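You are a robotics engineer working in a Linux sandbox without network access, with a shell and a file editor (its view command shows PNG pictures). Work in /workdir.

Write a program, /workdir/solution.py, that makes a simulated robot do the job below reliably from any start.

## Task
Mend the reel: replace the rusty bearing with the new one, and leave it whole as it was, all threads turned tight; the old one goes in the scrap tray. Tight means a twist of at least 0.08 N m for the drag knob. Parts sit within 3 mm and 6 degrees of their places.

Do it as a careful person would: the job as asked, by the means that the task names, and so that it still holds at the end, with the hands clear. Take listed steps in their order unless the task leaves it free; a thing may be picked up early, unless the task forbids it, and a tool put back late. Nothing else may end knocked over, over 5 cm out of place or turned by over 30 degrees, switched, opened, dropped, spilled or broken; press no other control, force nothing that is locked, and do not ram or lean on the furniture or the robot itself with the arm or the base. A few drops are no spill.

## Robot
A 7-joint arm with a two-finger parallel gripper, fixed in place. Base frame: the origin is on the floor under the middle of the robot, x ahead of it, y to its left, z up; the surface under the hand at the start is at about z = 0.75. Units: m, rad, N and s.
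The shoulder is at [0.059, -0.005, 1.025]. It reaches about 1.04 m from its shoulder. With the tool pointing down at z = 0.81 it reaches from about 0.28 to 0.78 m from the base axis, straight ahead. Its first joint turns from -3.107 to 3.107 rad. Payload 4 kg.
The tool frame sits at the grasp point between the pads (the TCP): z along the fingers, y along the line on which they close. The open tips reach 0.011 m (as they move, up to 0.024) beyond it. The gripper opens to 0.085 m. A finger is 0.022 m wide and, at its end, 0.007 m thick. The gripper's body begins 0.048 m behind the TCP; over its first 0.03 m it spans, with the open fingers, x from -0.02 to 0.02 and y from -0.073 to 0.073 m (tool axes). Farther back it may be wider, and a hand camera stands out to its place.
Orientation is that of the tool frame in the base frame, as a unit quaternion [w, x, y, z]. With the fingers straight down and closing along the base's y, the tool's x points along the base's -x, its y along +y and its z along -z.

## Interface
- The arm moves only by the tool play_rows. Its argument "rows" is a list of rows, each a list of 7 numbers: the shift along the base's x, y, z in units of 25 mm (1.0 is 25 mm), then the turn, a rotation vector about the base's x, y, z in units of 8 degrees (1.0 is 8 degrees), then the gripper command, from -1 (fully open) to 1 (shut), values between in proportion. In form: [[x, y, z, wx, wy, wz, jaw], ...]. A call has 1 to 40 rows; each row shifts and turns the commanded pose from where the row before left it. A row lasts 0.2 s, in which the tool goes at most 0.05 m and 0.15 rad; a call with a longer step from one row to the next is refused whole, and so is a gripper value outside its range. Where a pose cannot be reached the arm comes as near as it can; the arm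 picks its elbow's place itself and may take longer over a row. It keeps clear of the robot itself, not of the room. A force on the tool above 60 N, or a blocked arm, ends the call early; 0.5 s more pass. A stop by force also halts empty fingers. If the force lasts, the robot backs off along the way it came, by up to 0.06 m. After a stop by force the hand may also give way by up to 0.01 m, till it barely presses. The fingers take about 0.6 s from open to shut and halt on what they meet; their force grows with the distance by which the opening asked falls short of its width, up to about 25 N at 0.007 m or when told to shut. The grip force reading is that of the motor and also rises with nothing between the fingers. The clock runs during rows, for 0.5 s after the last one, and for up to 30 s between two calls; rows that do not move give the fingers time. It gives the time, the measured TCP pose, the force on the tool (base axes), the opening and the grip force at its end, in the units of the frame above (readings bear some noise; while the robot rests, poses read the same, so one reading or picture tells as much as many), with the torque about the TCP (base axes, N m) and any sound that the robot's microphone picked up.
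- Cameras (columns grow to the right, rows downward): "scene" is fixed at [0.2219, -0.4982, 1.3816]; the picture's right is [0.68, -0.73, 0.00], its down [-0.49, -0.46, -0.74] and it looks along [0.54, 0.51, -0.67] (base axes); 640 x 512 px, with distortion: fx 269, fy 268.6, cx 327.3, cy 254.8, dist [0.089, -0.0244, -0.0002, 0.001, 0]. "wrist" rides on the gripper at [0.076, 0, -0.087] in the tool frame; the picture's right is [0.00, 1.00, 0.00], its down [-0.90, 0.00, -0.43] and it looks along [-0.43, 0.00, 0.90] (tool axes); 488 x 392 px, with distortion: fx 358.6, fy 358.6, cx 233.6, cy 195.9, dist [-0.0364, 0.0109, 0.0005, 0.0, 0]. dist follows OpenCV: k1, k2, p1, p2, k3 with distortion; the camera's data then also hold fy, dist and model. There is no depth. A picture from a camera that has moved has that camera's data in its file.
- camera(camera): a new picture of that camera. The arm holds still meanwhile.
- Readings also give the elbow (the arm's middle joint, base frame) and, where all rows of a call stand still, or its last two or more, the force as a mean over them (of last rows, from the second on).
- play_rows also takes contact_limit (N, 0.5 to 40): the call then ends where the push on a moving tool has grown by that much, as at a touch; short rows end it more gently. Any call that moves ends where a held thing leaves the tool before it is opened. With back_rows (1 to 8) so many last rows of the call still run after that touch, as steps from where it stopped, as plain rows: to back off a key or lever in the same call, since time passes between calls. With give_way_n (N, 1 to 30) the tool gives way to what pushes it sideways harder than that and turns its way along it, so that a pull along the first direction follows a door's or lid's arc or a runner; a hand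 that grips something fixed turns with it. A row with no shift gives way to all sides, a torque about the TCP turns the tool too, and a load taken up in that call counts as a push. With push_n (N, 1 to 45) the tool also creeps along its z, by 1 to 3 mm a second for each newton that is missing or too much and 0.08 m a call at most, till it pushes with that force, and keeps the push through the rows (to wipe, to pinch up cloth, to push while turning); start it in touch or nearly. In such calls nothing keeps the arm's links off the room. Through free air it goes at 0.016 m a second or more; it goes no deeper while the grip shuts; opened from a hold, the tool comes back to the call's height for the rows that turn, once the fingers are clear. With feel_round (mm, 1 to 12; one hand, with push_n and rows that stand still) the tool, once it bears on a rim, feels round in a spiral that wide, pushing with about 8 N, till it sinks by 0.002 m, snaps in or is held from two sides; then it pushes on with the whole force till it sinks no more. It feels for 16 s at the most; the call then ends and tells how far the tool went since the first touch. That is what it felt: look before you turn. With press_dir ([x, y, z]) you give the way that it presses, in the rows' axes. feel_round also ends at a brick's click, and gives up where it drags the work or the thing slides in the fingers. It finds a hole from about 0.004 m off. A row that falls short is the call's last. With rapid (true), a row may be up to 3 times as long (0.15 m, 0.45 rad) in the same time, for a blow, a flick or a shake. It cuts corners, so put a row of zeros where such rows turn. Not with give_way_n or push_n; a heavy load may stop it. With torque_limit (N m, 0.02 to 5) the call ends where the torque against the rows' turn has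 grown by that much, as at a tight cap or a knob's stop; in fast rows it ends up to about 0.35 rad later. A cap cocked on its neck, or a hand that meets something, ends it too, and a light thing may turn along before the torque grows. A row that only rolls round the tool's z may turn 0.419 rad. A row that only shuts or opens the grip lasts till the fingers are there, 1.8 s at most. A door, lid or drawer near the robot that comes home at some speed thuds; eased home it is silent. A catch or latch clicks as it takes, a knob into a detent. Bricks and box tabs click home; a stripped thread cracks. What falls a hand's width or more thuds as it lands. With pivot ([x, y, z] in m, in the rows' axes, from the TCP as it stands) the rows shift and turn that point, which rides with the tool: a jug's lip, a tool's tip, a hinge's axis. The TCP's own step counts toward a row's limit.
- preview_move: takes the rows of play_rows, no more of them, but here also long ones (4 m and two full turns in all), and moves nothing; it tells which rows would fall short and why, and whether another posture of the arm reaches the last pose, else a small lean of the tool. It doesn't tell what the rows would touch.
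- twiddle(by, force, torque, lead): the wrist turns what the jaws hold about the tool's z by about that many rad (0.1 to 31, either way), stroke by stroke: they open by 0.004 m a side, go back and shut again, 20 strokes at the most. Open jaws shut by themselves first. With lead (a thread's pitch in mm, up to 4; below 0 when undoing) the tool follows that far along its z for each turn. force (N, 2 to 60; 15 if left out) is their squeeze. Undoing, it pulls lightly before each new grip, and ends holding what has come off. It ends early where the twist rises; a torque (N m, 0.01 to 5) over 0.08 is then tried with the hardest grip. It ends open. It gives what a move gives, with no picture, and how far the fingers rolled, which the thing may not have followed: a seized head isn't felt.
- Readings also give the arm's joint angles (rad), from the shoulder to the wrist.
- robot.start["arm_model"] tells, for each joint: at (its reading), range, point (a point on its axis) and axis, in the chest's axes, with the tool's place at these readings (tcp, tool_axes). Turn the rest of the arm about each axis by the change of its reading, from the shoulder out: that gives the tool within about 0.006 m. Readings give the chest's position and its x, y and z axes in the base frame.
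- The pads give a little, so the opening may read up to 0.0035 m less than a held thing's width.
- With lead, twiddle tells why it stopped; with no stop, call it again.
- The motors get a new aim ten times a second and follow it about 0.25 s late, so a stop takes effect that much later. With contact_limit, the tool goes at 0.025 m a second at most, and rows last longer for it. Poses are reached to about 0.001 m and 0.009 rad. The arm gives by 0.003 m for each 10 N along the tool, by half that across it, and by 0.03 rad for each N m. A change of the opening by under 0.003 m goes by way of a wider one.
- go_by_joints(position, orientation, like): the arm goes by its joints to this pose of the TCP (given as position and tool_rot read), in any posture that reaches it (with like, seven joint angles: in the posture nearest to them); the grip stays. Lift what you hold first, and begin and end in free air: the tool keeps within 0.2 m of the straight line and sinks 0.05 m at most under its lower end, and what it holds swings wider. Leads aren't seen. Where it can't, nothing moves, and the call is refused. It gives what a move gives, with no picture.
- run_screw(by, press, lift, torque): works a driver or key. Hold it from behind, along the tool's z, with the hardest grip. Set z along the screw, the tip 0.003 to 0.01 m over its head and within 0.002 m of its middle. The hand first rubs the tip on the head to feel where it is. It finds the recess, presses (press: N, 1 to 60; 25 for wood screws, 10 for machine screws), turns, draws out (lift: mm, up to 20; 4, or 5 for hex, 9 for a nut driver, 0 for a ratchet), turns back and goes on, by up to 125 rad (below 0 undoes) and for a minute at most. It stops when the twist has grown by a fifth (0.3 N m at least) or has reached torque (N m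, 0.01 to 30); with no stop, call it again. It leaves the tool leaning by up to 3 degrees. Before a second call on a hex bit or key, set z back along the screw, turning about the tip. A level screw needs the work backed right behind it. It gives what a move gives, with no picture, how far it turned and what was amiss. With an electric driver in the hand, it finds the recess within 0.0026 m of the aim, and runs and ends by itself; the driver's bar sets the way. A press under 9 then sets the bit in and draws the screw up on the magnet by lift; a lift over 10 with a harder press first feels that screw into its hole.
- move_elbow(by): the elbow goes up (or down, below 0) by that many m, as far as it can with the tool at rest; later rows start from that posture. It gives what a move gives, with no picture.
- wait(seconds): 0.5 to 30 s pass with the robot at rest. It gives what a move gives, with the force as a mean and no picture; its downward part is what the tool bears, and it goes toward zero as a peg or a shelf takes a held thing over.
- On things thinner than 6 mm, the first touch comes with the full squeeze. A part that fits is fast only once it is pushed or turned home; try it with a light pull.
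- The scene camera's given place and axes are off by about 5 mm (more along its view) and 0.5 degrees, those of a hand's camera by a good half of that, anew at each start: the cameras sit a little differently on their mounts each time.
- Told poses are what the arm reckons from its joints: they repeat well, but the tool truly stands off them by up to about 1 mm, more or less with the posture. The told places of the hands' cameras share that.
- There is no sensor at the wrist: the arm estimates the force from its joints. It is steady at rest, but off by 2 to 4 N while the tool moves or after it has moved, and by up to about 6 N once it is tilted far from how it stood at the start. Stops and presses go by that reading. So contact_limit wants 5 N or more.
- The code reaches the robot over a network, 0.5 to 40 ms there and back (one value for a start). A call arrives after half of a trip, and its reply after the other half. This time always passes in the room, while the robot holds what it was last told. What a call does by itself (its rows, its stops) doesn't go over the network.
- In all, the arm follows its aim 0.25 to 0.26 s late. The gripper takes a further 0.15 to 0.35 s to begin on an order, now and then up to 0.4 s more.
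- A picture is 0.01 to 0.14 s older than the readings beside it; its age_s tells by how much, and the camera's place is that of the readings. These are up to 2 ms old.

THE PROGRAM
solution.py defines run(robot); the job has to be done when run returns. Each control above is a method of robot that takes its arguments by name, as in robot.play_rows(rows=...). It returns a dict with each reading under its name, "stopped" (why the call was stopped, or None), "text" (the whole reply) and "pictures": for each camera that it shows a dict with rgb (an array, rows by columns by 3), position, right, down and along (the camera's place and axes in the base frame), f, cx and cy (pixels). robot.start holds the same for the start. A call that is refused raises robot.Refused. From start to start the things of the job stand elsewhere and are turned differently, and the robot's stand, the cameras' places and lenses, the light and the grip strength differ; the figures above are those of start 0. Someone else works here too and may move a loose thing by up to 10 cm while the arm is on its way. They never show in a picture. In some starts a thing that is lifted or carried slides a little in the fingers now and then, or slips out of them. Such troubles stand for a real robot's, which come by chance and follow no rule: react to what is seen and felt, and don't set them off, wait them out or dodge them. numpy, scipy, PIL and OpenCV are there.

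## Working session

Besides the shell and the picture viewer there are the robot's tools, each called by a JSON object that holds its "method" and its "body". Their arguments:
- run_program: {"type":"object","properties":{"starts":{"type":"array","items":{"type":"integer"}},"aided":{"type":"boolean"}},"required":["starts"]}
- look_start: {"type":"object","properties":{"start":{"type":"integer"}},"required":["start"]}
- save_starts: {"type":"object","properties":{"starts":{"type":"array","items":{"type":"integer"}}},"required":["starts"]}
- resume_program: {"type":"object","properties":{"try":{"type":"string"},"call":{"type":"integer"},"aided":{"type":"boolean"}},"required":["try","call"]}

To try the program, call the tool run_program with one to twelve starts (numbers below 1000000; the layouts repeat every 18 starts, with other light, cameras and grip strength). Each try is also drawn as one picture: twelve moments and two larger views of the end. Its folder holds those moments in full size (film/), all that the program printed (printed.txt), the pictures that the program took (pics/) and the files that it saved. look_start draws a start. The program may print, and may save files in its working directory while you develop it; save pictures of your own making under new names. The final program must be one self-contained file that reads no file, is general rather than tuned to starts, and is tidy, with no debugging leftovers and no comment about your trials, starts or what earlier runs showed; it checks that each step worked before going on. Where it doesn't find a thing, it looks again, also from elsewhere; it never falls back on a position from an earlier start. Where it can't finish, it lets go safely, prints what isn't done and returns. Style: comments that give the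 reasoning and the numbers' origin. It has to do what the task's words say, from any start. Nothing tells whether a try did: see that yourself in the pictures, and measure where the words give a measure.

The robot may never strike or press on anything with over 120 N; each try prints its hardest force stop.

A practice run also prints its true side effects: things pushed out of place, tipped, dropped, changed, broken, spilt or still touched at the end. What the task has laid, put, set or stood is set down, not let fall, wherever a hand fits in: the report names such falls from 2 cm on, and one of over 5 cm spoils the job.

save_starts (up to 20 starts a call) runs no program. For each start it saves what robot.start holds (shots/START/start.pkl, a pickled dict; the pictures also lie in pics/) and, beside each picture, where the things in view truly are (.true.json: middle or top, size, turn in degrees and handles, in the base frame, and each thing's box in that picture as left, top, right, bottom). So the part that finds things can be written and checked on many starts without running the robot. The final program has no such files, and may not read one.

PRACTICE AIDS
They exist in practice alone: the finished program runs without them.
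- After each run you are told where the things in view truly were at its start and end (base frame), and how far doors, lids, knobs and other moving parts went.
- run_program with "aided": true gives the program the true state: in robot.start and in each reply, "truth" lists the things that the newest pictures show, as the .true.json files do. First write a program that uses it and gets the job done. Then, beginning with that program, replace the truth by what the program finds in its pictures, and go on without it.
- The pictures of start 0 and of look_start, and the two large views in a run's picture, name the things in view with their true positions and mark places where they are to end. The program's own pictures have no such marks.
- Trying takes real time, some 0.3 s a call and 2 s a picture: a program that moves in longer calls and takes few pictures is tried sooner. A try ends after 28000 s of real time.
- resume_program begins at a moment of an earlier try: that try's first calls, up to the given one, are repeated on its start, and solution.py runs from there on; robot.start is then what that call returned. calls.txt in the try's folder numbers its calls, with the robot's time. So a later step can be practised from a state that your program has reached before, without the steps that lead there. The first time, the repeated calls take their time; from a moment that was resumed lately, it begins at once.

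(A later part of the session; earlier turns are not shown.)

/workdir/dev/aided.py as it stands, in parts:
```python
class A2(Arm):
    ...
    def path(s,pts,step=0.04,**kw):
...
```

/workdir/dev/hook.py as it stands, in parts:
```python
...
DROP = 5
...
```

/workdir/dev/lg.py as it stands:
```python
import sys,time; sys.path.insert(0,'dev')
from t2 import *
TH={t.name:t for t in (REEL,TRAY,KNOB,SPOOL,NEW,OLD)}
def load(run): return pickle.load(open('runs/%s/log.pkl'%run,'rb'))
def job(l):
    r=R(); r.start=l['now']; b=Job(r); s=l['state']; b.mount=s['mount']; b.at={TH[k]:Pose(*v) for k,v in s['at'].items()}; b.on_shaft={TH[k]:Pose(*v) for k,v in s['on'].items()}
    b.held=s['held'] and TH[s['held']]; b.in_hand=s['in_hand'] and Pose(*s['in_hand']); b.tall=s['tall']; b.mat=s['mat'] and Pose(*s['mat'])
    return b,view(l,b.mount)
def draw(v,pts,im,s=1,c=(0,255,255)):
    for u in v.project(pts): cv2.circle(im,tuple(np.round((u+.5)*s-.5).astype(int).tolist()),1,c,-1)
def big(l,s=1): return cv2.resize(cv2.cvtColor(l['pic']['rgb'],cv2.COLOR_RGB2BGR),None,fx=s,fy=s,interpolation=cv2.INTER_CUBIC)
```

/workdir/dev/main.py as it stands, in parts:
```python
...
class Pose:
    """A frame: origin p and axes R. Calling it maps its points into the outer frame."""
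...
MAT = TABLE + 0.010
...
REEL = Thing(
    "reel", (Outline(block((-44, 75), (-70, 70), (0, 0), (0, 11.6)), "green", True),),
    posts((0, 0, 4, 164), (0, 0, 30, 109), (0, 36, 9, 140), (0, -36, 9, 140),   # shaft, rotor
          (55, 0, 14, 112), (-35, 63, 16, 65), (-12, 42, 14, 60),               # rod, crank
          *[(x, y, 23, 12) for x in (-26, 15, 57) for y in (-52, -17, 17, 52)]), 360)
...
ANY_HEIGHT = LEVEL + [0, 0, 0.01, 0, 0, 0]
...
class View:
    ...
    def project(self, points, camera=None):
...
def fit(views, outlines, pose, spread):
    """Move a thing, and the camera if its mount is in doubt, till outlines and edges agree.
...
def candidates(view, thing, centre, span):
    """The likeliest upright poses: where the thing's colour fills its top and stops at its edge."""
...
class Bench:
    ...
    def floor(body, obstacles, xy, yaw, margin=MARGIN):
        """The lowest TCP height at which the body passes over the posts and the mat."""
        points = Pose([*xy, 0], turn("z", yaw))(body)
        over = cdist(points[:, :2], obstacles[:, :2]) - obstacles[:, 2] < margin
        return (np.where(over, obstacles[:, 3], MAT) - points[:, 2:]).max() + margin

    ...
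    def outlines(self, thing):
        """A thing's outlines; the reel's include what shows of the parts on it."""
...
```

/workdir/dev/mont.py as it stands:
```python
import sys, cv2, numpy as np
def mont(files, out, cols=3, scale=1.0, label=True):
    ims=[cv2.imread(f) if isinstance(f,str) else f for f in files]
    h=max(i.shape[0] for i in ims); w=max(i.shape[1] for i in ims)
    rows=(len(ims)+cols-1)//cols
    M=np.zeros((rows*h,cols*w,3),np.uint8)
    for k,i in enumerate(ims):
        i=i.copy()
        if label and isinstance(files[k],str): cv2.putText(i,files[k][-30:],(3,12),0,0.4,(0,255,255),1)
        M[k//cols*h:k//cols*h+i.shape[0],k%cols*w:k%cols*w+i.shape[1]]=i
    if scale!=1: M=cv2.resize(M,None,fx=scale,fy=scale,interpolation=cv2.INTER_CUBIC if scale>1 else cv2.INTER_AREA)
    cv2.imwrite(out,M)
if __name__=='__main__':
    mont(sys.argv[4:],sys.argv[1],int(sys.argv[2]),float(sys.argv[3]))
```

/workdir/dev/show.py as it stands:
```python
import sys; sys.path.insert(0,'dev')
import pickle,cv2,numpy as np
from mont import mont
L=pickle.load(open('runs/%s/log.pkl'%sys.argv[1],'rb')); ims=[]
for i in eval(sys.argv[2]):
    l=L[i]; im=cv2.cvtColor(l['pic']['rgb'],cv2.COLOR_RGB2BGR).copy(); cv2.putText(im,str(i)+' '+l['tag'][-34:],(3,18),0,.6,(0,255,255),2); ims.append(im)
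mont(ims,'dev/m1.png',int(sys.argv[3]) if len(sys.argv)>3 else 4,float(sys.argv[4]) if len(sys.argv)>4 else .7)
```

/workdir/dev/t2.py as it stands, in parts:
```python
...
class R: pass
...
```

{"method": "run_program", "body": {"starts": [130,131,132,133,134,135,136,137,138,139], "aided": true}}

```text
start 130: the program ran to its end; ended at 246 s after 109 calls; force stops 0; side effects: reel knob on the floor; picture: runs/021_start130/film.png
truly, at the start (base frame, m): new bearing middle [0.56, -0.235, 0.771], turned -90.0 degrees; reel spool middle [0.525, -0.37, 0.89], turned -90.0 degrees; drag knob middle [0.525, -0.37, 0.927], turned -90.0 degrees; scrap tray top [0.46, -0.505, 0.764], turned -90.0 degrees
truly, at the end (base frame, m): new bearing middle [0.56, -0.235, 0.771], turned -90.0 degrees; reel spool middle [0.524, -0.37, 0.89], turned -90.0 degrees; scrap tray top [0.46, -0.505, 0.764], turned -90.0 degrees; fishing reel middle [0.538, -0.367, 0.842], turned -90.0 degrees; reel work board middle [0.515, -0.37, 0.761], turned -90.0 degrees; scrap tray middle [0.46, -0.505, 0.768], turned -90.0 degrees; scale hook middle [0.681, -0.383, 0.757], turned to -0.1 degrees (shut -100.0, open 100.0); battery lid middle [0.75, -0.384, 0.778], turned to -0.0 degrees (shut 0.0, open 120.0)
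truly, parts that move: battery lid turns from 0 (shut) to 120 (open) degrees: -0 at the start, -0 to -0 on the way, -0 at the end; scale hook turns from -100 (shut) to 100 (open) degrees: -0.1 at the start, -0.1 to -0.1 on the way, -0.1 at the end; scale power button slides from 0 (shut) to 2 (open) mm: -0 at the start, -0 to -0 on the way, -0 at the end; scale zero button slides from 0 (shut) to 2 (open) mm: -0 at the start, -0 to -0 on the way, -0 at the end; scale unit button slides from 0 (shut) to 2 (open) mm: -0 at the start, -0 to -0 on the way, -0 at the end; scale ring turns from -100 (shut) to 100 (open) degrees: 15.1 at the start, 15.1 to 15.1 on the way, 15.1 at the end; load stem slides from -1 (shut) to 6 (open) mm: -0 at the start, -0 to -0 on the way, -0 at the end; battery lid catch turns from 0 (shut) to 30 (open) degrees: -0 at the start, -0 to -0 on the way, -0 at the end
 66 135.3 DROP drag knob move:drag/park row 4 of 8
 71 144.1 LANDED drag knob -493.6 87.4 -747.0 tilt 180
 71 144.1 TRUE MOVE drag knob [0.525, -0.37, 0.927] [0.031, -0.283, 0.013] 42.0 180
106 234.5 RAISED Failed the drag knob cannot be located well enough move:drag/fetch:drag/reach_for:drag/approach:drag
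Stopped, because the drag knob cannot be located well enough. Not done: take the drag knob off; take the spool off; put the rusty bearing in the tray; fit the new bearing; put the spool back; screw the drag knob tight.
109 245.8 end, cpu 18

start 131: the program ran to its end; ended at 340 s after 164 calls; force stops 0; side effects: none; picture: runs/021_start131/film.png
truly, at the start (base frame, m): new bearing middle [0.66, -0.235, 0.771], turned -90.0 degrees; reel spool middle [0.625, -0.37, 0.89], turned -90.0 degrees; drag knob middle [0.625, -0.37, 0.927], turned -90.0 degrees; scrap tray top [0.56, -0.505, 0.764], turned -90.0 degrees
truly, at the end (base frame, m): new bearing middle [0.66, -0.235, 0.771], turned -90.0 degrees; reel spool middle [0.625, -0.37, 0.89], turned -87.0 degrees; drag knob middle [0.553, -0.253, 0.771], turned -55.0 degrees; scrap tray top [0.56, -0.505, 0.764], turned -90.0 degrees; fishing reel middle [0.639, -0.366, 0.842], turned -90.0 degrees; reel work board middle [0.615, -0.37, 0.761], turned -90.0 degrees; scrap tray middle [0.56, -0.505, 0.768], turned -90.0 degrees; scale hook middle [0.781, -0.383, 0.757], turned to -0.1 degrees (shut -100.0, open 100.0)
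truly, parts that move: scale hook turns from -100 (shut) to 100 (open) degrees: -0.1 at the start, -0.1 to -0.1 on the way, -0.1 at the end; battery lid turns from 0 (shut) to 120 (open) degrees: -0 at the start, -0 to -0 on the way, -0 at the end; scale power button slides from 0 (shut) to 2 (open) mm: -0 at the start, -0 to -0 on the way, -0 at the end; scale zero button slides from 0 (shut) to 2 (open) mm: -0 at the start, -0 to -0 on the way, -0 at the end; scale unit button slides from 0 (shut) to 2 (open) mm: -0 at the start, -0 to -0 on the way, -0 at the end; scale ring turns from -100 (shut) to 100 (open) degrees: 15.1 at the start, 15.1 to 15.1 on the way, 15.1 at the end; load stem slides from -1 (shut) to 6 (open) mm: -0 at the start, -0 to -0 on the way, -0 at the end; battery lid catch turns from 0 (shut) to 30 (open) degrees: -0 at the start, -0 to -0 on the way, -0 at the end
 66 162.7 DROP drag knob move:drag/park row 2 of 17
 71 171.2 LANDED drag knob -2.9 8.0 173.0 tilt 27
 71 171.2 TRUE MOVE drag knob [0.625, -0.37, 0.927] [0.622, -0.362, 0.933] -91.0 27
 90 197.8 DROP drag knob move:drag/park row 11 of 17
 95 207.7 LANDED drag knob -85.9 111.0 11.0 tilt 122
 95 207.7 TRUE MOVE drag knob [0.622, -0.362, 0.933] [0.539, -0.259, 0.771] -43.0 122
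161 328.1 RAISED Failed the fingers do not get round the drag knob move:drag/fetch:drag/reach_for:drag
Stopped, because the fingers do not get round the drag knob. Not done: take the drag knob off; take the spool off; put the rusty bearing in the tray; fit the new bearing; put the spool back; screw the drag knob tight.
164 340.0 end, cpu 20

start 132: the program ran to its end; ended at 210 s after 93 calls; force stops 0; side effects: none; picture: runs/021_start132/film.png
truly, at the start (base frame, m): new bearing middle [0.61, -0.285, 0.771], turned -90.0 degrees; reel spool middle [0.575, -0.42, 0.89], turned -90.0 degrees; drag knob middle [0.575, -0.42, 0.927], turned -90.0 degrees; scrap tray top [0.51, -0.555, 0.764], turned -90.0 degrees; fishing reel middle [0.589, -0.417, 0.842], turned -90.0 degrees; reel work board middle [0.565, -0.42, 0.761], turned -90.0 degrees; scrap tray middle [0.51, -0.555, 0.768], turned -90.0 degrees
truly, at the end (base frame, m): new bearing middle [0.61, -0.285, 0.771], turned -90.0 degrees; reel spool middle [0.576, -0.421, 0.89], turned -90.0 degrees; drag knob middle [0.414, -0.554, 0.761], turned 41.0 degrees; scrap tray top [0.51, -0.555, 0.764], turned -90.0 degrees; fishing reel middle [0.59, -0.417, 0.842], turned -90.0 degrees; reel work board middle [0.565, -0.42, 0.761], turned -90.0 degrees; scrap tray middle [0.51, -0.555, 0.768], turned -90.0 degrees; scale hook middle [0.731, -0.433, 0.757], turned to -0.1 degrees (shut -100.0, open 100.0); battery lid middle [0.8, -0.435, 0.778], turned to -0.0 degrees (shut 0.0, open 120.0)
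truly, parts that move: scale hook turns from -100 (shut) to 100 (open) degrees: -0.1 at the start, -0.1 to -0.1 on the way, -0.1 at the end; battery lid turns from 0 (shut) to 120 (open) degrees: -0 at the start, -0 to -0 on the way, -0 at the end; scale zero button slides from 0 (shut) to 2 (open) mm: -0 at the start, -0 to -0 on the way, -0 at the end; scale power button slides from 0 (shut) to 2 (open) mm: -0 at the start, -0 to -0 on the way, -0 at the end; scale unit button slides from 0 (shut) to 2 (open) mm: -0 at the start, -0 to -0 on the way, -0 at the end; scale ring turns from -100 (shut) to 100 (open) degrees: 15.1 at the start, 15.1 to 15.1 on the way, 15.1 at the end; load stem slides from -1 (shut) to 6 (open) mm: -0 at the start, -0 to -0 on the way, -0 at the end; battery lid catch turns from 0 (shut) to 30 (open) degrees: -0 at the start, -0 to -0 on the way, -0 at the end
 66 147.0 DROP drag knob move:drag/park row 18 of 40
 71 158.8 LANDED drag knob -162.6 -132.5 1.0 tilt 122
 71 158.8 TRUE MOVE drag knob [0.575, -0.42, 0.927] [0.413, -0.553, 0.761] 42.0 122
 90 198.5 RAISED Failed there is no free way to the next place move:drag/fetch:drag/reach_for:drag/approach:drag/travel
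Stopped, because there is no free way to the next place. Not done: take the drag knob off; take the spool off; put the rusty bearing in the tray; fit the new bearing; put the spool back; screw the drag knob tight.
 93 209.7 end, cpu 10

start 133: the program ran to its end; ended at 272 s after 128 calls; force stops 0; side effects: none; picture: runs/021_start133/film.png
truly, at the start (base frame, m): new bearing middle [0.56, -0.135, 0.771], turned -90.0 degrees; reel spool middle [0.525, -0.27, 0.89], turned -90.0 degrees; drag knob middle [0.525, -0.27, 0.927], turned -90.0 degrees; scrap tray top [0.46, -0.405, 0.764], turned -90.0 degrees
truly, at the end (base frame, m): new bearing middle [0.56, -0.135, 0.771], turned -90.0 degrees; reel spool middle [0.422, -0.283, 0.784], turned 77.0 degrees; drag knob middle [0.432, -0.329, 0.773], turned -90.0 degrees; rusty bearing middle [0.525, -0.271, 0.879], turned -90.0 degrees; scrap tray top [0.46, -0.405, 0.764], turned -90.0 degrees; fishing reel middle [0.539, -0.267, 0.842], turned -90.0 degrees; reel work board middle [0.515, -0.27, 0.761], turned -90.0 degrees; scrap tray middle [0.46, -0.405, 0.768], turned -90.0 degrees; scale hook middle [0.681, -0.283, 0.757], turned to -0.1 degrees (shut -100.0, open 100.0)
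truly, parts that move: scale hook turns from -100 (shut) to 100 (open) degrees: -0.1 at the start, -0.1 to -0.1 on the way, -0.1 at the end; battery lid turns from 0 (shut) to 120 (open) degrees: -0 at the start, -0 to -0 on the way, -0 at the end; scale zero button slides from 0 (shut) to 2 (open) mm: -0 at the start, -0 to -0 on the way, -0 at the end; scale power button slides from 0 (shut) to 2 (open) mm: -0 at the start, -0 to -0 on the way, -0 at the end; scale unit button slides from 0 (shut) to 2 (open) mm: -0 at the start, -0 to -0 on the way, -0 at the end; scale ring turns from -100 (shut) to 100 (open) degrees: 15.1 at the start, 15.1 to 15.1 on the way, 15.1 at the end; load stem slides from -1 (shut) to 6 (open) mm: -0 at the start, -0 to -0 on the way, -0 at the end; battery lid catch turns from 0 (shut) to 30 (open) degrees: -0 at the start, -0 to -0 on the way, -0 at the end
 66 147.5 DROP drag knob move:drag/park row 6 of 8
 71 156.7 LANDED drag knob -101.2 -64.3 13.0 tilt 0
 71 156.7 TRUE MOVE drag knob [0.525, -0.27, 0.927] [0.423, -0.335, 0.773] -90.0 0
 90 195.1 DROP spool move:spool/park row 7 of 10
 95 204.1 LANDED reel spool -102.2 -12.3 24.0 tilt 180
 95 204.1 TRUE MOVE reel spool [0.525, -0.271, 0.89] [0.422, -0.283, 0.784] 77.0 180
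126 261.9 RAISED Failed the spool is nowhere to be seen move:spool/fetch:spool/reach_for:spool/approach:spool/search:spool
Stopped, because the spool is nowhere to be seen. Not done: take the spool off; put the rusty bearing in the tray; fit the new bearing; put the spool back; screw the drag knob tight.
128 271.8 end, cpu 14

start 134: the program ran to its end; ended at 307 s after 138 calls; force stops 0; side effects: reel knob on the floor; picture: runs/021_start134/film.png
truly, at the start (base frame, m): new bearing middle [0.61, -0.235, 0.771], turned -90.0 degrees; reel spool middle [0.575, -0.37, 0.89], turned -90.0 degrees; drag knob middle [0.575, -0.37, 0.927], turned -90.0 degrees; scrap tray top [0.51, -0.505, 0.764], turned -90.0 degrees; fishing reel middle [0.589, -0.367, 0.842], turned -90.0 degrees
truly, at the end (base frame, m): new bearing middle [0.61, -0.235, 0.771], turned -90.0 degrees; reel spool middle [0.576, -0.371, 0.89], turned -90.0 degrees; drag knob middle [0.336, -0.139, 0.013], turned -125.0 degrees; scrap tray top [0.51, -0.505, 0.764], turned -90.0 degrees; fishing reel middle [0.589, -0.367, 0.842], turned -90.0 degrees; reel work board middle [0.565, -0.37, 0.761], turned -90.0 degrees; scrap tray middle [0.51, -0.505, 0.768], turned -90.0 degrees; scale hook middle [0.731, -0.383, 0.757], turned to -0.1 degrees (shut -100.0, open 100.0)
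truly, parts that move: scale hook turns from -100 (shut) to 100 (open) degrees: -0.1 at the start, -0.1 to -0.1 on the way, -0.1 at the end; battery lid turns from 0 (shut) to 120 (open) degrees: -0 at the start, -0 to -0 on the way, -0 at the end; scale power button slides from 0 (shut) to 2 (open) mm: -0 at the start, -0 to -0 on the way, -0 at the end; scale zero button slides from 0 (shut) to 2 (open) mm: -0 at the start, -0 to -0 on the way, -0 at the end; scale unit button slides from 0 (shut) to 2 (open) mm: -0 at the start, -0 to -0 on the way, -0 at the end; scale ring turns from -100 (shut) to 100 (open) degrees: 15.1 at the start, 15.1 to 15.1 on the way, 15.1 at the end; load stem slides from -1 (shut) to 6 (open) mm: -0 at the start, -0 to -0 on the way, -0 at the end; battery lid catch turns from 0 (shut) to 30 (open) degrees: -0 at the start, -0 to -0 on the way, -0 at the end
 66 141.1 DROP drag knob move:drag/park row 17 of 40
 71 152.8 LANDED drag knob -106.7 -14.5 11.0 tilt 122
 71 152.8 TRUE MOVE drag knob [0.575, -0.37, 0.927] [0.469, -0.385, 0.771] 40.0 122
100 210.3 DROP drag knob move:drag/park row 7 of 24
105 219.3 LANDED drag knob -233.7 223.5 -739.0 tilt 14
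105 219.3 TRUE MOVE drag knob [0.476, -0.386, 0.771] [0.342, -0.147, 0.021] -103.0 14
107 224.6 TRUE MOVE drag knob [0.342, -0.147, 0.021] [0.336, -0.139, 0.013] -125.0 0
136 296.7 RAISED Failed the drag knob is nowhere to be seen move:drag/fetch:drag/reach_for:drag/approach:drag/search:drag
Stopped, because the drag knob is nowhere to be seen. Not done: take the drag knob off; take the spool off; put the rusty bearing in the tray; fit the new bearing; put the spool back; screw the drag knob tight.
138 307.5 end, cpu 21

start 135: the program ran to its end; ended at 36 s after 14 calls; force stops 0; side effects: none; picture: runs/021_start135/film.png
truly, at the start (base frame, m): new bearing middle [0.71, -0.135, 0.771], turned -90.0 degrees; reel spool middle [0.675, -0.27, 0.89], turned -90.0 degrees; drag knob middle [0.675, -0.27, 0.927], turned -90.0 degrees; scrap tray top [0.61, -0.405, 0.764], turned -90.0 degrees
truly, at the end (base frame, m): new bearing middle [0.71, -0.135, 0.771], turned -90.0 degrees; reel spool middle [0.675, -0.27, 0.89], turned -90.0 degrees; drag knob middle [0.675, -0.27, 0.927], turned -90.0 degrees; scrap tray top [0.61, -0.405, 0.764], turned -90.0 degrees
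truly, parts that move: scale hook turns from -100 (shut) to 100 (open) degrees: -0.1 at the start, -0.1 to -0.1 on the way, -0.1 at the end
 13  35.6 RAISED Failed the reel is nowhere to be seen survey
Stopped, because the reel is nowhere to be seen. Not done: take the drag knob off; take the spool off; put the rusty bearing in the tray; fit the new bearing; put the spool back; screw the drag knob tight.
 13  35.6 end, cpu 2

start 136: the program ran to its end; ended at 406 s after 200 calls; force stops 0; side effects: reel spool on the floor; reel spool was dropped, not set down; picture: runs/021_start136/film.png
truly, at the start (base frame, m): new bearing middle [0.66, -0.185, 0.771], turned -90.0 degrees; reel spool middle [0.625, -0.32, 0.89], turned -90.0 degrees; drag knob middle [0.625, -0.32, 0.927], turned -90.0 degrees; scrap tray top [0.56, -0.455, 0.764], turned -90.0 degrees; fishing reel middle [0.639, -0.317, 0.842], turned -90.0 degrees
truly, at the end (base frame, m): new bearing middle [0.625, -0.32, 0.879], turned -69.0 degrees; drag knob middle [0.531, -0.359, 0.773], turned 180.0 degrees; rusty bearing middle [0.561, -0.455, 0.767], turned -90.0 degrees; scrap tray top [0.561, -0.455, 0.764], turned -90.0 degrees; fishing reel middle [0.639, -0.316, 0.842], turned -90.0 degrees; reel work board middle [0.615, -0.32, 0.761], turned -90.0 degrees; scrap tray middle [0.561, -0.455, 0.768], turned -90.0 degrees; scale hook middle [0.781, -0.333, 0.757], turned to -0.1 degrees (shut -100.0, open 100.0)
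truly, parts that move: scale hook turns from -100 (shut) to 100 (open) degrees: -0.1 at the start, -0.1 to -0.1 on the way, -0.1 at the end; battery lid turns from 0 (shut) to 120 (open) degrees: -0 at the start, -0 to -0 on the way, -0 at the end; scale zero button slides from 0 (shut) to 2 (open) mm: -0 at the start, -0 to -0 on the way, -0 at the end; scale power button slides from 0 (shut) to 2 (open) mm: -0 at the start, -0 to -0 on the way, -0 at the end; scale unit button slides from 0 (shut) to 2 (open) mm: -0 at the start, -0 to -0 on the way, -0 at the end; scale ring turns from -100 (shut) to 100 (open) degrees: 15.1 at the start, 15.1 to 15.1 on the way, 15.1 at the end; load stem slides from -1 (shut) to 6 (open) mm: -0 at the start, -0 to -0 on the way, -0 at the end; battery lid catch turns from 0 (shut) to 30 (open) degrees: -0 at the start, -0 to -0 on the way, -0 at the end
 70 157.8 DROP drag knob move:drag/park row 31 of 40
 75 171.2 LANDED drag knob -74.5 -34.1 13.0 tilt 0
 75 171.2 TRUE MOVE drag knob [0.625, -0.32, 0.927] [0.55, -0.354, 0.773] -125.0 0
 82 182.7 DROP drag knob move:drag/park row 8 of 11
 87 192.4 LANDED drag knob -88.5 -39.1 13.0 tilt 0
 87 192.4 TRUE MOVE drag knob [0.55, -0.354, 0.773] [0.536, -0.359, 0.773] -166.0 0
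111 242.3 DROP spool move:spool/park row 9 of 10
116 252.1 LANDED reel spool -73.5 113.9 24.0 tilt 0
116 252.1 TRUE MOVE reel spool [0.625, -0.32, 0.89] [0.551, -0.206, 0.784] -90.0 0
163 335.2 DROP spool move:spool/refit row 5 of 11
168 341.8 LANDED reel spool -76.5 114.9 24.0 tilt 0
175 353.0 DROP spool move:spool/refit row 10 of 11
180 360.1 LANDED reel spool 435.5 -165.1 -732.0 tilt 94
180 360.1 TRUE MOVE reel spool [0.548, -0.205, 0.784] [1.06, -0.485, 0.028] -48.0 94
198 396.9 RAISED Failed the spool is nowhere to be seen move:spool/search:spool
Stopped, because the spool is nowhere to be seen. Not done: put the spool back; screw the drag knob tight.
200 406.5 end, cpu 16

start 137: the program ran to its end; ended at 222 s after 95 calls; force stops 0; side effects: none; picture: runs/021_start137/film.png
truly, at the start (base frame, m): new bearing middle [0.71, -0.135, 0.771], turned -90.0 degrees; reel spool middle [0.675, -0.27, 0.89], turned -90.0 degrees; drag knob middle [0.675, -0.27, 0.927], turned -90.0 degrees; scrap tray top [0.635, -0.099, 0.764], turned -166.0 degrees
truly, at the end (base frame, m): new bearing middle [0.71, -0.135, 0.771], turned -90.0 degrees; reel spool middle [0.675, -0.27, 0.89], turned -90.0 degrees; drag knob middle [0.613, -0.235, 0.773], turned 51.0 degrees; scrap tray top [0.635, -0.099, 0.764], turned -166.0 degrees; fishing reel middle [0.689, -0.266, 0.842], turned -90.0 degrees; reel work board middle [0.665, -0.27, 0.761], turned -90.0 degrees; scrap tray middle [0.635, -0.099, 0.768], turned -166.0 degrees; scale hook middle [0.831, -0.283, 0.757], turned to -0.1 degrees (shut -100.0, open 100.0)
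truly, parts that move: scale hook turns from -100 (shut) to 100 (open) degrees: -0.1 at the start, -0.1 to -0.1 on the way, -0.1 at the end; battery lid turns from 0 (shut) to 120 (open) degrees: -0 at the start, -0 to -0 on the way, -0 at the end; scale power button slides from 0 (shut) to 2 (open) mm: -0 at the start, -0 to -0 on the way, -0 at the end; scale zero button slides from 0 (shut) to 2 (open) mm: -0 at the start, -0 to -0 on the way, -0 at the end; scale unit button slides from 0 (shut) to 2 (open) mm: -0 at the start, -0 to -0 on the way, -0 at the end; scale ring turns from -100 (shut) to 100 (open) degrees: 15.1 at the start, 15.1 to 15.1 on the way, 15.1 at the end; load stem slides from -1 (shut) to 6 (open) mm: -0 at the start, -0 to -0 on the way, -0 at the end; battery lid catch turns from 0 (shut) to 30 (open) degrees: -0 at the start, -0 to -0 on the way, -0 at the end
 66 148.6 DROP drag knob move:drag/park row 9 of 18
 71 158.4 LANDED drag knob -62.0 34.4 13.0 tilt 180
 71 158.4 TRUE MOVE drag knob [0.675, -0.27, 0.927] [0.613, -0.235, 0.773] 51.0 180
 93 211.6 RAISED Failed the drag knob is nowhere to be seen move:drag/fetch:drag/reach_for:drag/approach:drag/search:drag
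Stopped, because the drag knob is nowhere to be seen. Not done: take the drag knob off; take the spool off; put the rusty bearing in the tray; fit the new bearing; put the spool back; screw the drag knob tight.
 95 222.0 end, cpu 15

start 138: the program ran to its end; ended at 226 s after 97 calls; force stops 0; side effects: none; picture: runs/021_start138/film.png
truly, at the start (base frame, m): new bearing middle [0.66, -0.235, 0.771], turned -90.0 degrees; reel spool middle [0.625, -0.37, 0.89], turned -90.0 degrees; drag knob middle [0.625, -0.37, 0.927], turned -90.0 degrees; scrap tray top [0.56, -0.505, 0.764], turned -90.0 degrees
truly, at the end (base frame, m): new bearing middle [0.66, -0.235, 0.771], turned -90.0 degrees; reel spool middle [0.625, -0.37, 0.89], turned -90.0 degrees; drag knob middle [0.795, -0.109, 0.761], turned 36.0 degrees; scrap tray top [0.56, -0.505, 0.764], turned -90.0 degrees; fishing reel middle [0.639, -0.367, 0.842], turned -90.0 degrees; reel work board middle [0.615, -0.37, 0.761], turned -90.0 degrees; scrap tray middle [0.56, -0.505, 0.768], turned -90.0 degrees; scale hook middle [0.781, -0.383, 0.757], turned to -0.1 degrees (shut -100.0, open 100.0)
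truly, parts that move: battery lid turns from 0 (shut) to 120 (open) degrees: -0 at the start, -0 to -0 on the way, -0 at the end; scale hook turns from -100 (shut) to 100 (open) degrees: -0.1 at the start, -0.1 to -0.1 on the way, -0.1 at the end; scale power button slides from 0 (shut) to 2 (open) mm: -0 at the start, -0 to -0 on the way, -0 at the end; scale zero button slides from 0 (shut) to 2 (open) mm: -0 at the start, -0 to -0 on the way, -0 at the end; scale unit button slides from 0 (shut) to 2 (open) mm: -0 at the start, -0 to -0 on the way, -0 at the end; scale ring turns from -100 (shut) to 100 (open) degrees: 15.1 at the start, 15.1 to 15.1 on the way, 15.1 at the end; load stem slides from -1 (shut) to 6 (open) mm: -0 at the start, -0 to -0 on the way, -0 at the end; battery lid catch turns from 0 (shut) to 30 (open) degrees: -0 at the start, -0 to -0 on the way, -0 at the end
 66 149.1 DROP drag knob move:drag/park row 6 of 17
 71 158.0 LANDED drag knob 169.2 260.9 1.0 tilt 122
 71 158.0 TRUE MOVE drag knob [0.625, -0.37, 0.927] [0.795, -0.109, 0.761] 36.0 122
 95 215.8 RAISED Failed the drag knob cannot be located well enough move:drag/fetch:drag/reach_for:drag/approach:drag
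Stopped, because the drag knob cannot be located well enough. Not done: take the drag knob off; take the spool off; put the rusty bearing in the tray; fit the new bearing; put the spool back; screw the drag knob tight.
 97 226.3 end, cpu 13

start 139: the program ran to its end; ended at 522 s after 248 calls; force stops 0; side effects: none; picture: runs/021_start139/film.png
truly, at the start (base frame, m): new bearing middle [0.66, -0.235, 0.771], turned -90.0 degrees; reel spool middle [0.625, -0.37, 0.89], turned -90.0 degrees; drag knob middle [0.625, -0.37, 0.927], turned -90.0 degrees; scrap tray top [0.56, -0.505, 0.764], turned -90.0 degrees
truly, at the end (base frame, m): reel spool middle [0.625, -0.369, 0.89], turned -95.0 degrees; drag knob middle [0.624, -0.37, 0.927], turned -90.0 degrees; rusty bearing middle [0.559, -0.503, 0.767], turned -90.0 degrees; scrap tray top [0.56, -0.505, 0.764], turned -90.0 degrees; fishing reel middle [0.638, -0.366, 0.842], turned -90.0 degrees; reel work board middle [0.615, -0.37, 0.761], turned -90.0 degrees; scrap tray middle [0.56, -0.505, 0.768], turned -90.0 degrees; scale hook middle [0.781, -0.383, 0.757], turned to -0.1 degrees (shut -100.0, open 100.0)
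truly, parts that move: scale hook turns from -100 (shut) to 100 (open) degrees: -0.1 at the start, -0.1 to -0.1 on the way, -0.1 at the end; battery lid turns from 0 (shut) to 120 (open) degrees: -0 at the start, -0 to -0 on the way, -0 at the end; scale power button slides from 0 (shut) to 2 (open) mm: -0 at the start, -0 to -0 on the way, -0 at the end; scale zero button slides from 0 (shut) to 2 (open) mm: -0 at the start, -0 to -0 on the way, -0 at the end; scale unit button slides from 0 (shut) to 2 (open) mm: -0 at the start, -0 to -0 on the way, -0 at the end; scale ring turns from -100 (shut) to 100 (open) degrees: 15.1 at the start, 15.1 to 15.1 on the way, 15.1 at the end; load stem slides from -1 (shut) to 6 (open) mm: -0 at the start, -0 to -0 on the way, -0 at the end; battery lid catch turns from 0 (shut) to 30 (open) degrees: -0 at the start, -0 to -0 on the way, -0 at the end
 66 153.5 DROP drag knob move:drag/park row 13 of 18
 71 164.1 LANDED drag knob -19.5 136.6 13.0 tilt 0
 71 164.1 TRUE MOVE drag knob [0.625, -0.37, 0.927] [0.605, -0.233, 0.773] -170.0 0
 90 202.9 DROP spool move:spool/park row 7 of 10
 95 210.7 LANDED reel spool -89.5 127.6 24.0 tilt 0
 95 210.7 TRUE MOVE reel spool [0.624, -0.37, 0.89] [0.535, -0.242, 0.784] -90.0 0
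142 292.9 DROP spool move:spool/refit row 4 of 11
147 299.9 LANDED reel spool -67.5 113.6 24.0 tilt 0
147 299.9 TRUE MOVE reel spool [0.542, -0.257, 0.784] [0.557, -0.256, 0.784] -79.0 0
154 312.2 DROP spool move:spool/refit row 5 of 11
159 318.9 LANDED reel spool -66.5 109.6 24.0 tilt 0
166 330.2 DROP spool move:spool/refit row 4 of 11
171 337.8 LANDED reel spool -64.5 108.6 24.0 tilt 0
The reel is mended, and the rusty bearing lies in the tray.
248 521.7 end, cpu 17
```

```bash
cd /workdir && cp -r src /tmp/src_v4
python3 dev/show.py 021_start135 "range(6)" 3 .9; grep "find\|go_by" runs/021_start135/trace.txt | cut -c1-140 | head -6; python3 - <<'E'
import sys; sys.path.insert(0,'dev')
from lg import *
L=load('021_start135'); l=L[1]; b,v=job(l)
hsv=cv2.cvtColor(v.rgb,cv2.COLOR_RGB2HSV); k=Pose([.675,-.27,.76])
for n,p in dict(base=(.06,.05,.012),base2=(.06,-.05,.012),base3=(-.03,-.05,.012),mat=(-.09,.05,0),flange=(0,.024,.154),wing=(0,.008,.18)).items():
    u=v.project(k(np.array([p])))[0].astype(int); print(n,u,hsv[u[1]-1:u[1]+2,u[0]-1:u[0]+2].reshape(-1,3).mean(0).round(2))
depth=v.camera.p[2]-MAT; c=v.camera(np.array([0,0,-depth/v.camera.R[2,2]]))
for s in candidates(v,REEL,c,depth):
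    r=fit([v],b.outlines(REEL),s,ANY_HEIGHT); print(s.p.round(3),round(s.yaw),r.pose.p.round(3),r.support.round(2))
E
```

```text
  2  15.4    survey go_by_joints 0  p 581.9 -227.9 1100.4 yaw 6.9 q7 -138 F -0.5 0.1 -1.1 Tz -0.12 o 0.0852 
  3  15.4 find reel not found true ([0.689, -0.267, 0.842], -90.0, 0) cpu 0.1
  4  17.8    survey go_by_joints 0  p 538.9 -4.4 1100.2 yaw 29.9 q7 -149 F 1.5 -0.6 -0.4 Tz -0.05 o 0.0852 
  5  17.8 find reel not found true ([0.689, -0.267, 0.842], -90.0, 0) cpu 0.1
  6  20.3    survey go_by_joints 0  p 474.7 -245.2 1100.2 yaw 359.9 q7 -138 F 0.6 2.4 -0.6 Tz 0.0 o 0.0852 
  7  20.3 find reel not found true ([0.689, -0.267, 0.842], -90.0, 0) cpu 0.1
base [225 218] [175.87   0.68   0.3 ]
base2 [149 209] [94.14  0.39  0.21]
base3 [150 143] [175.46   0.67   0.23]
mat [239 101] [214.78   0.75   0.4 ]
flange [200 233] [53.62  0.56  0.26]
wing [178 248] [127.55   0.59   0.38]
```

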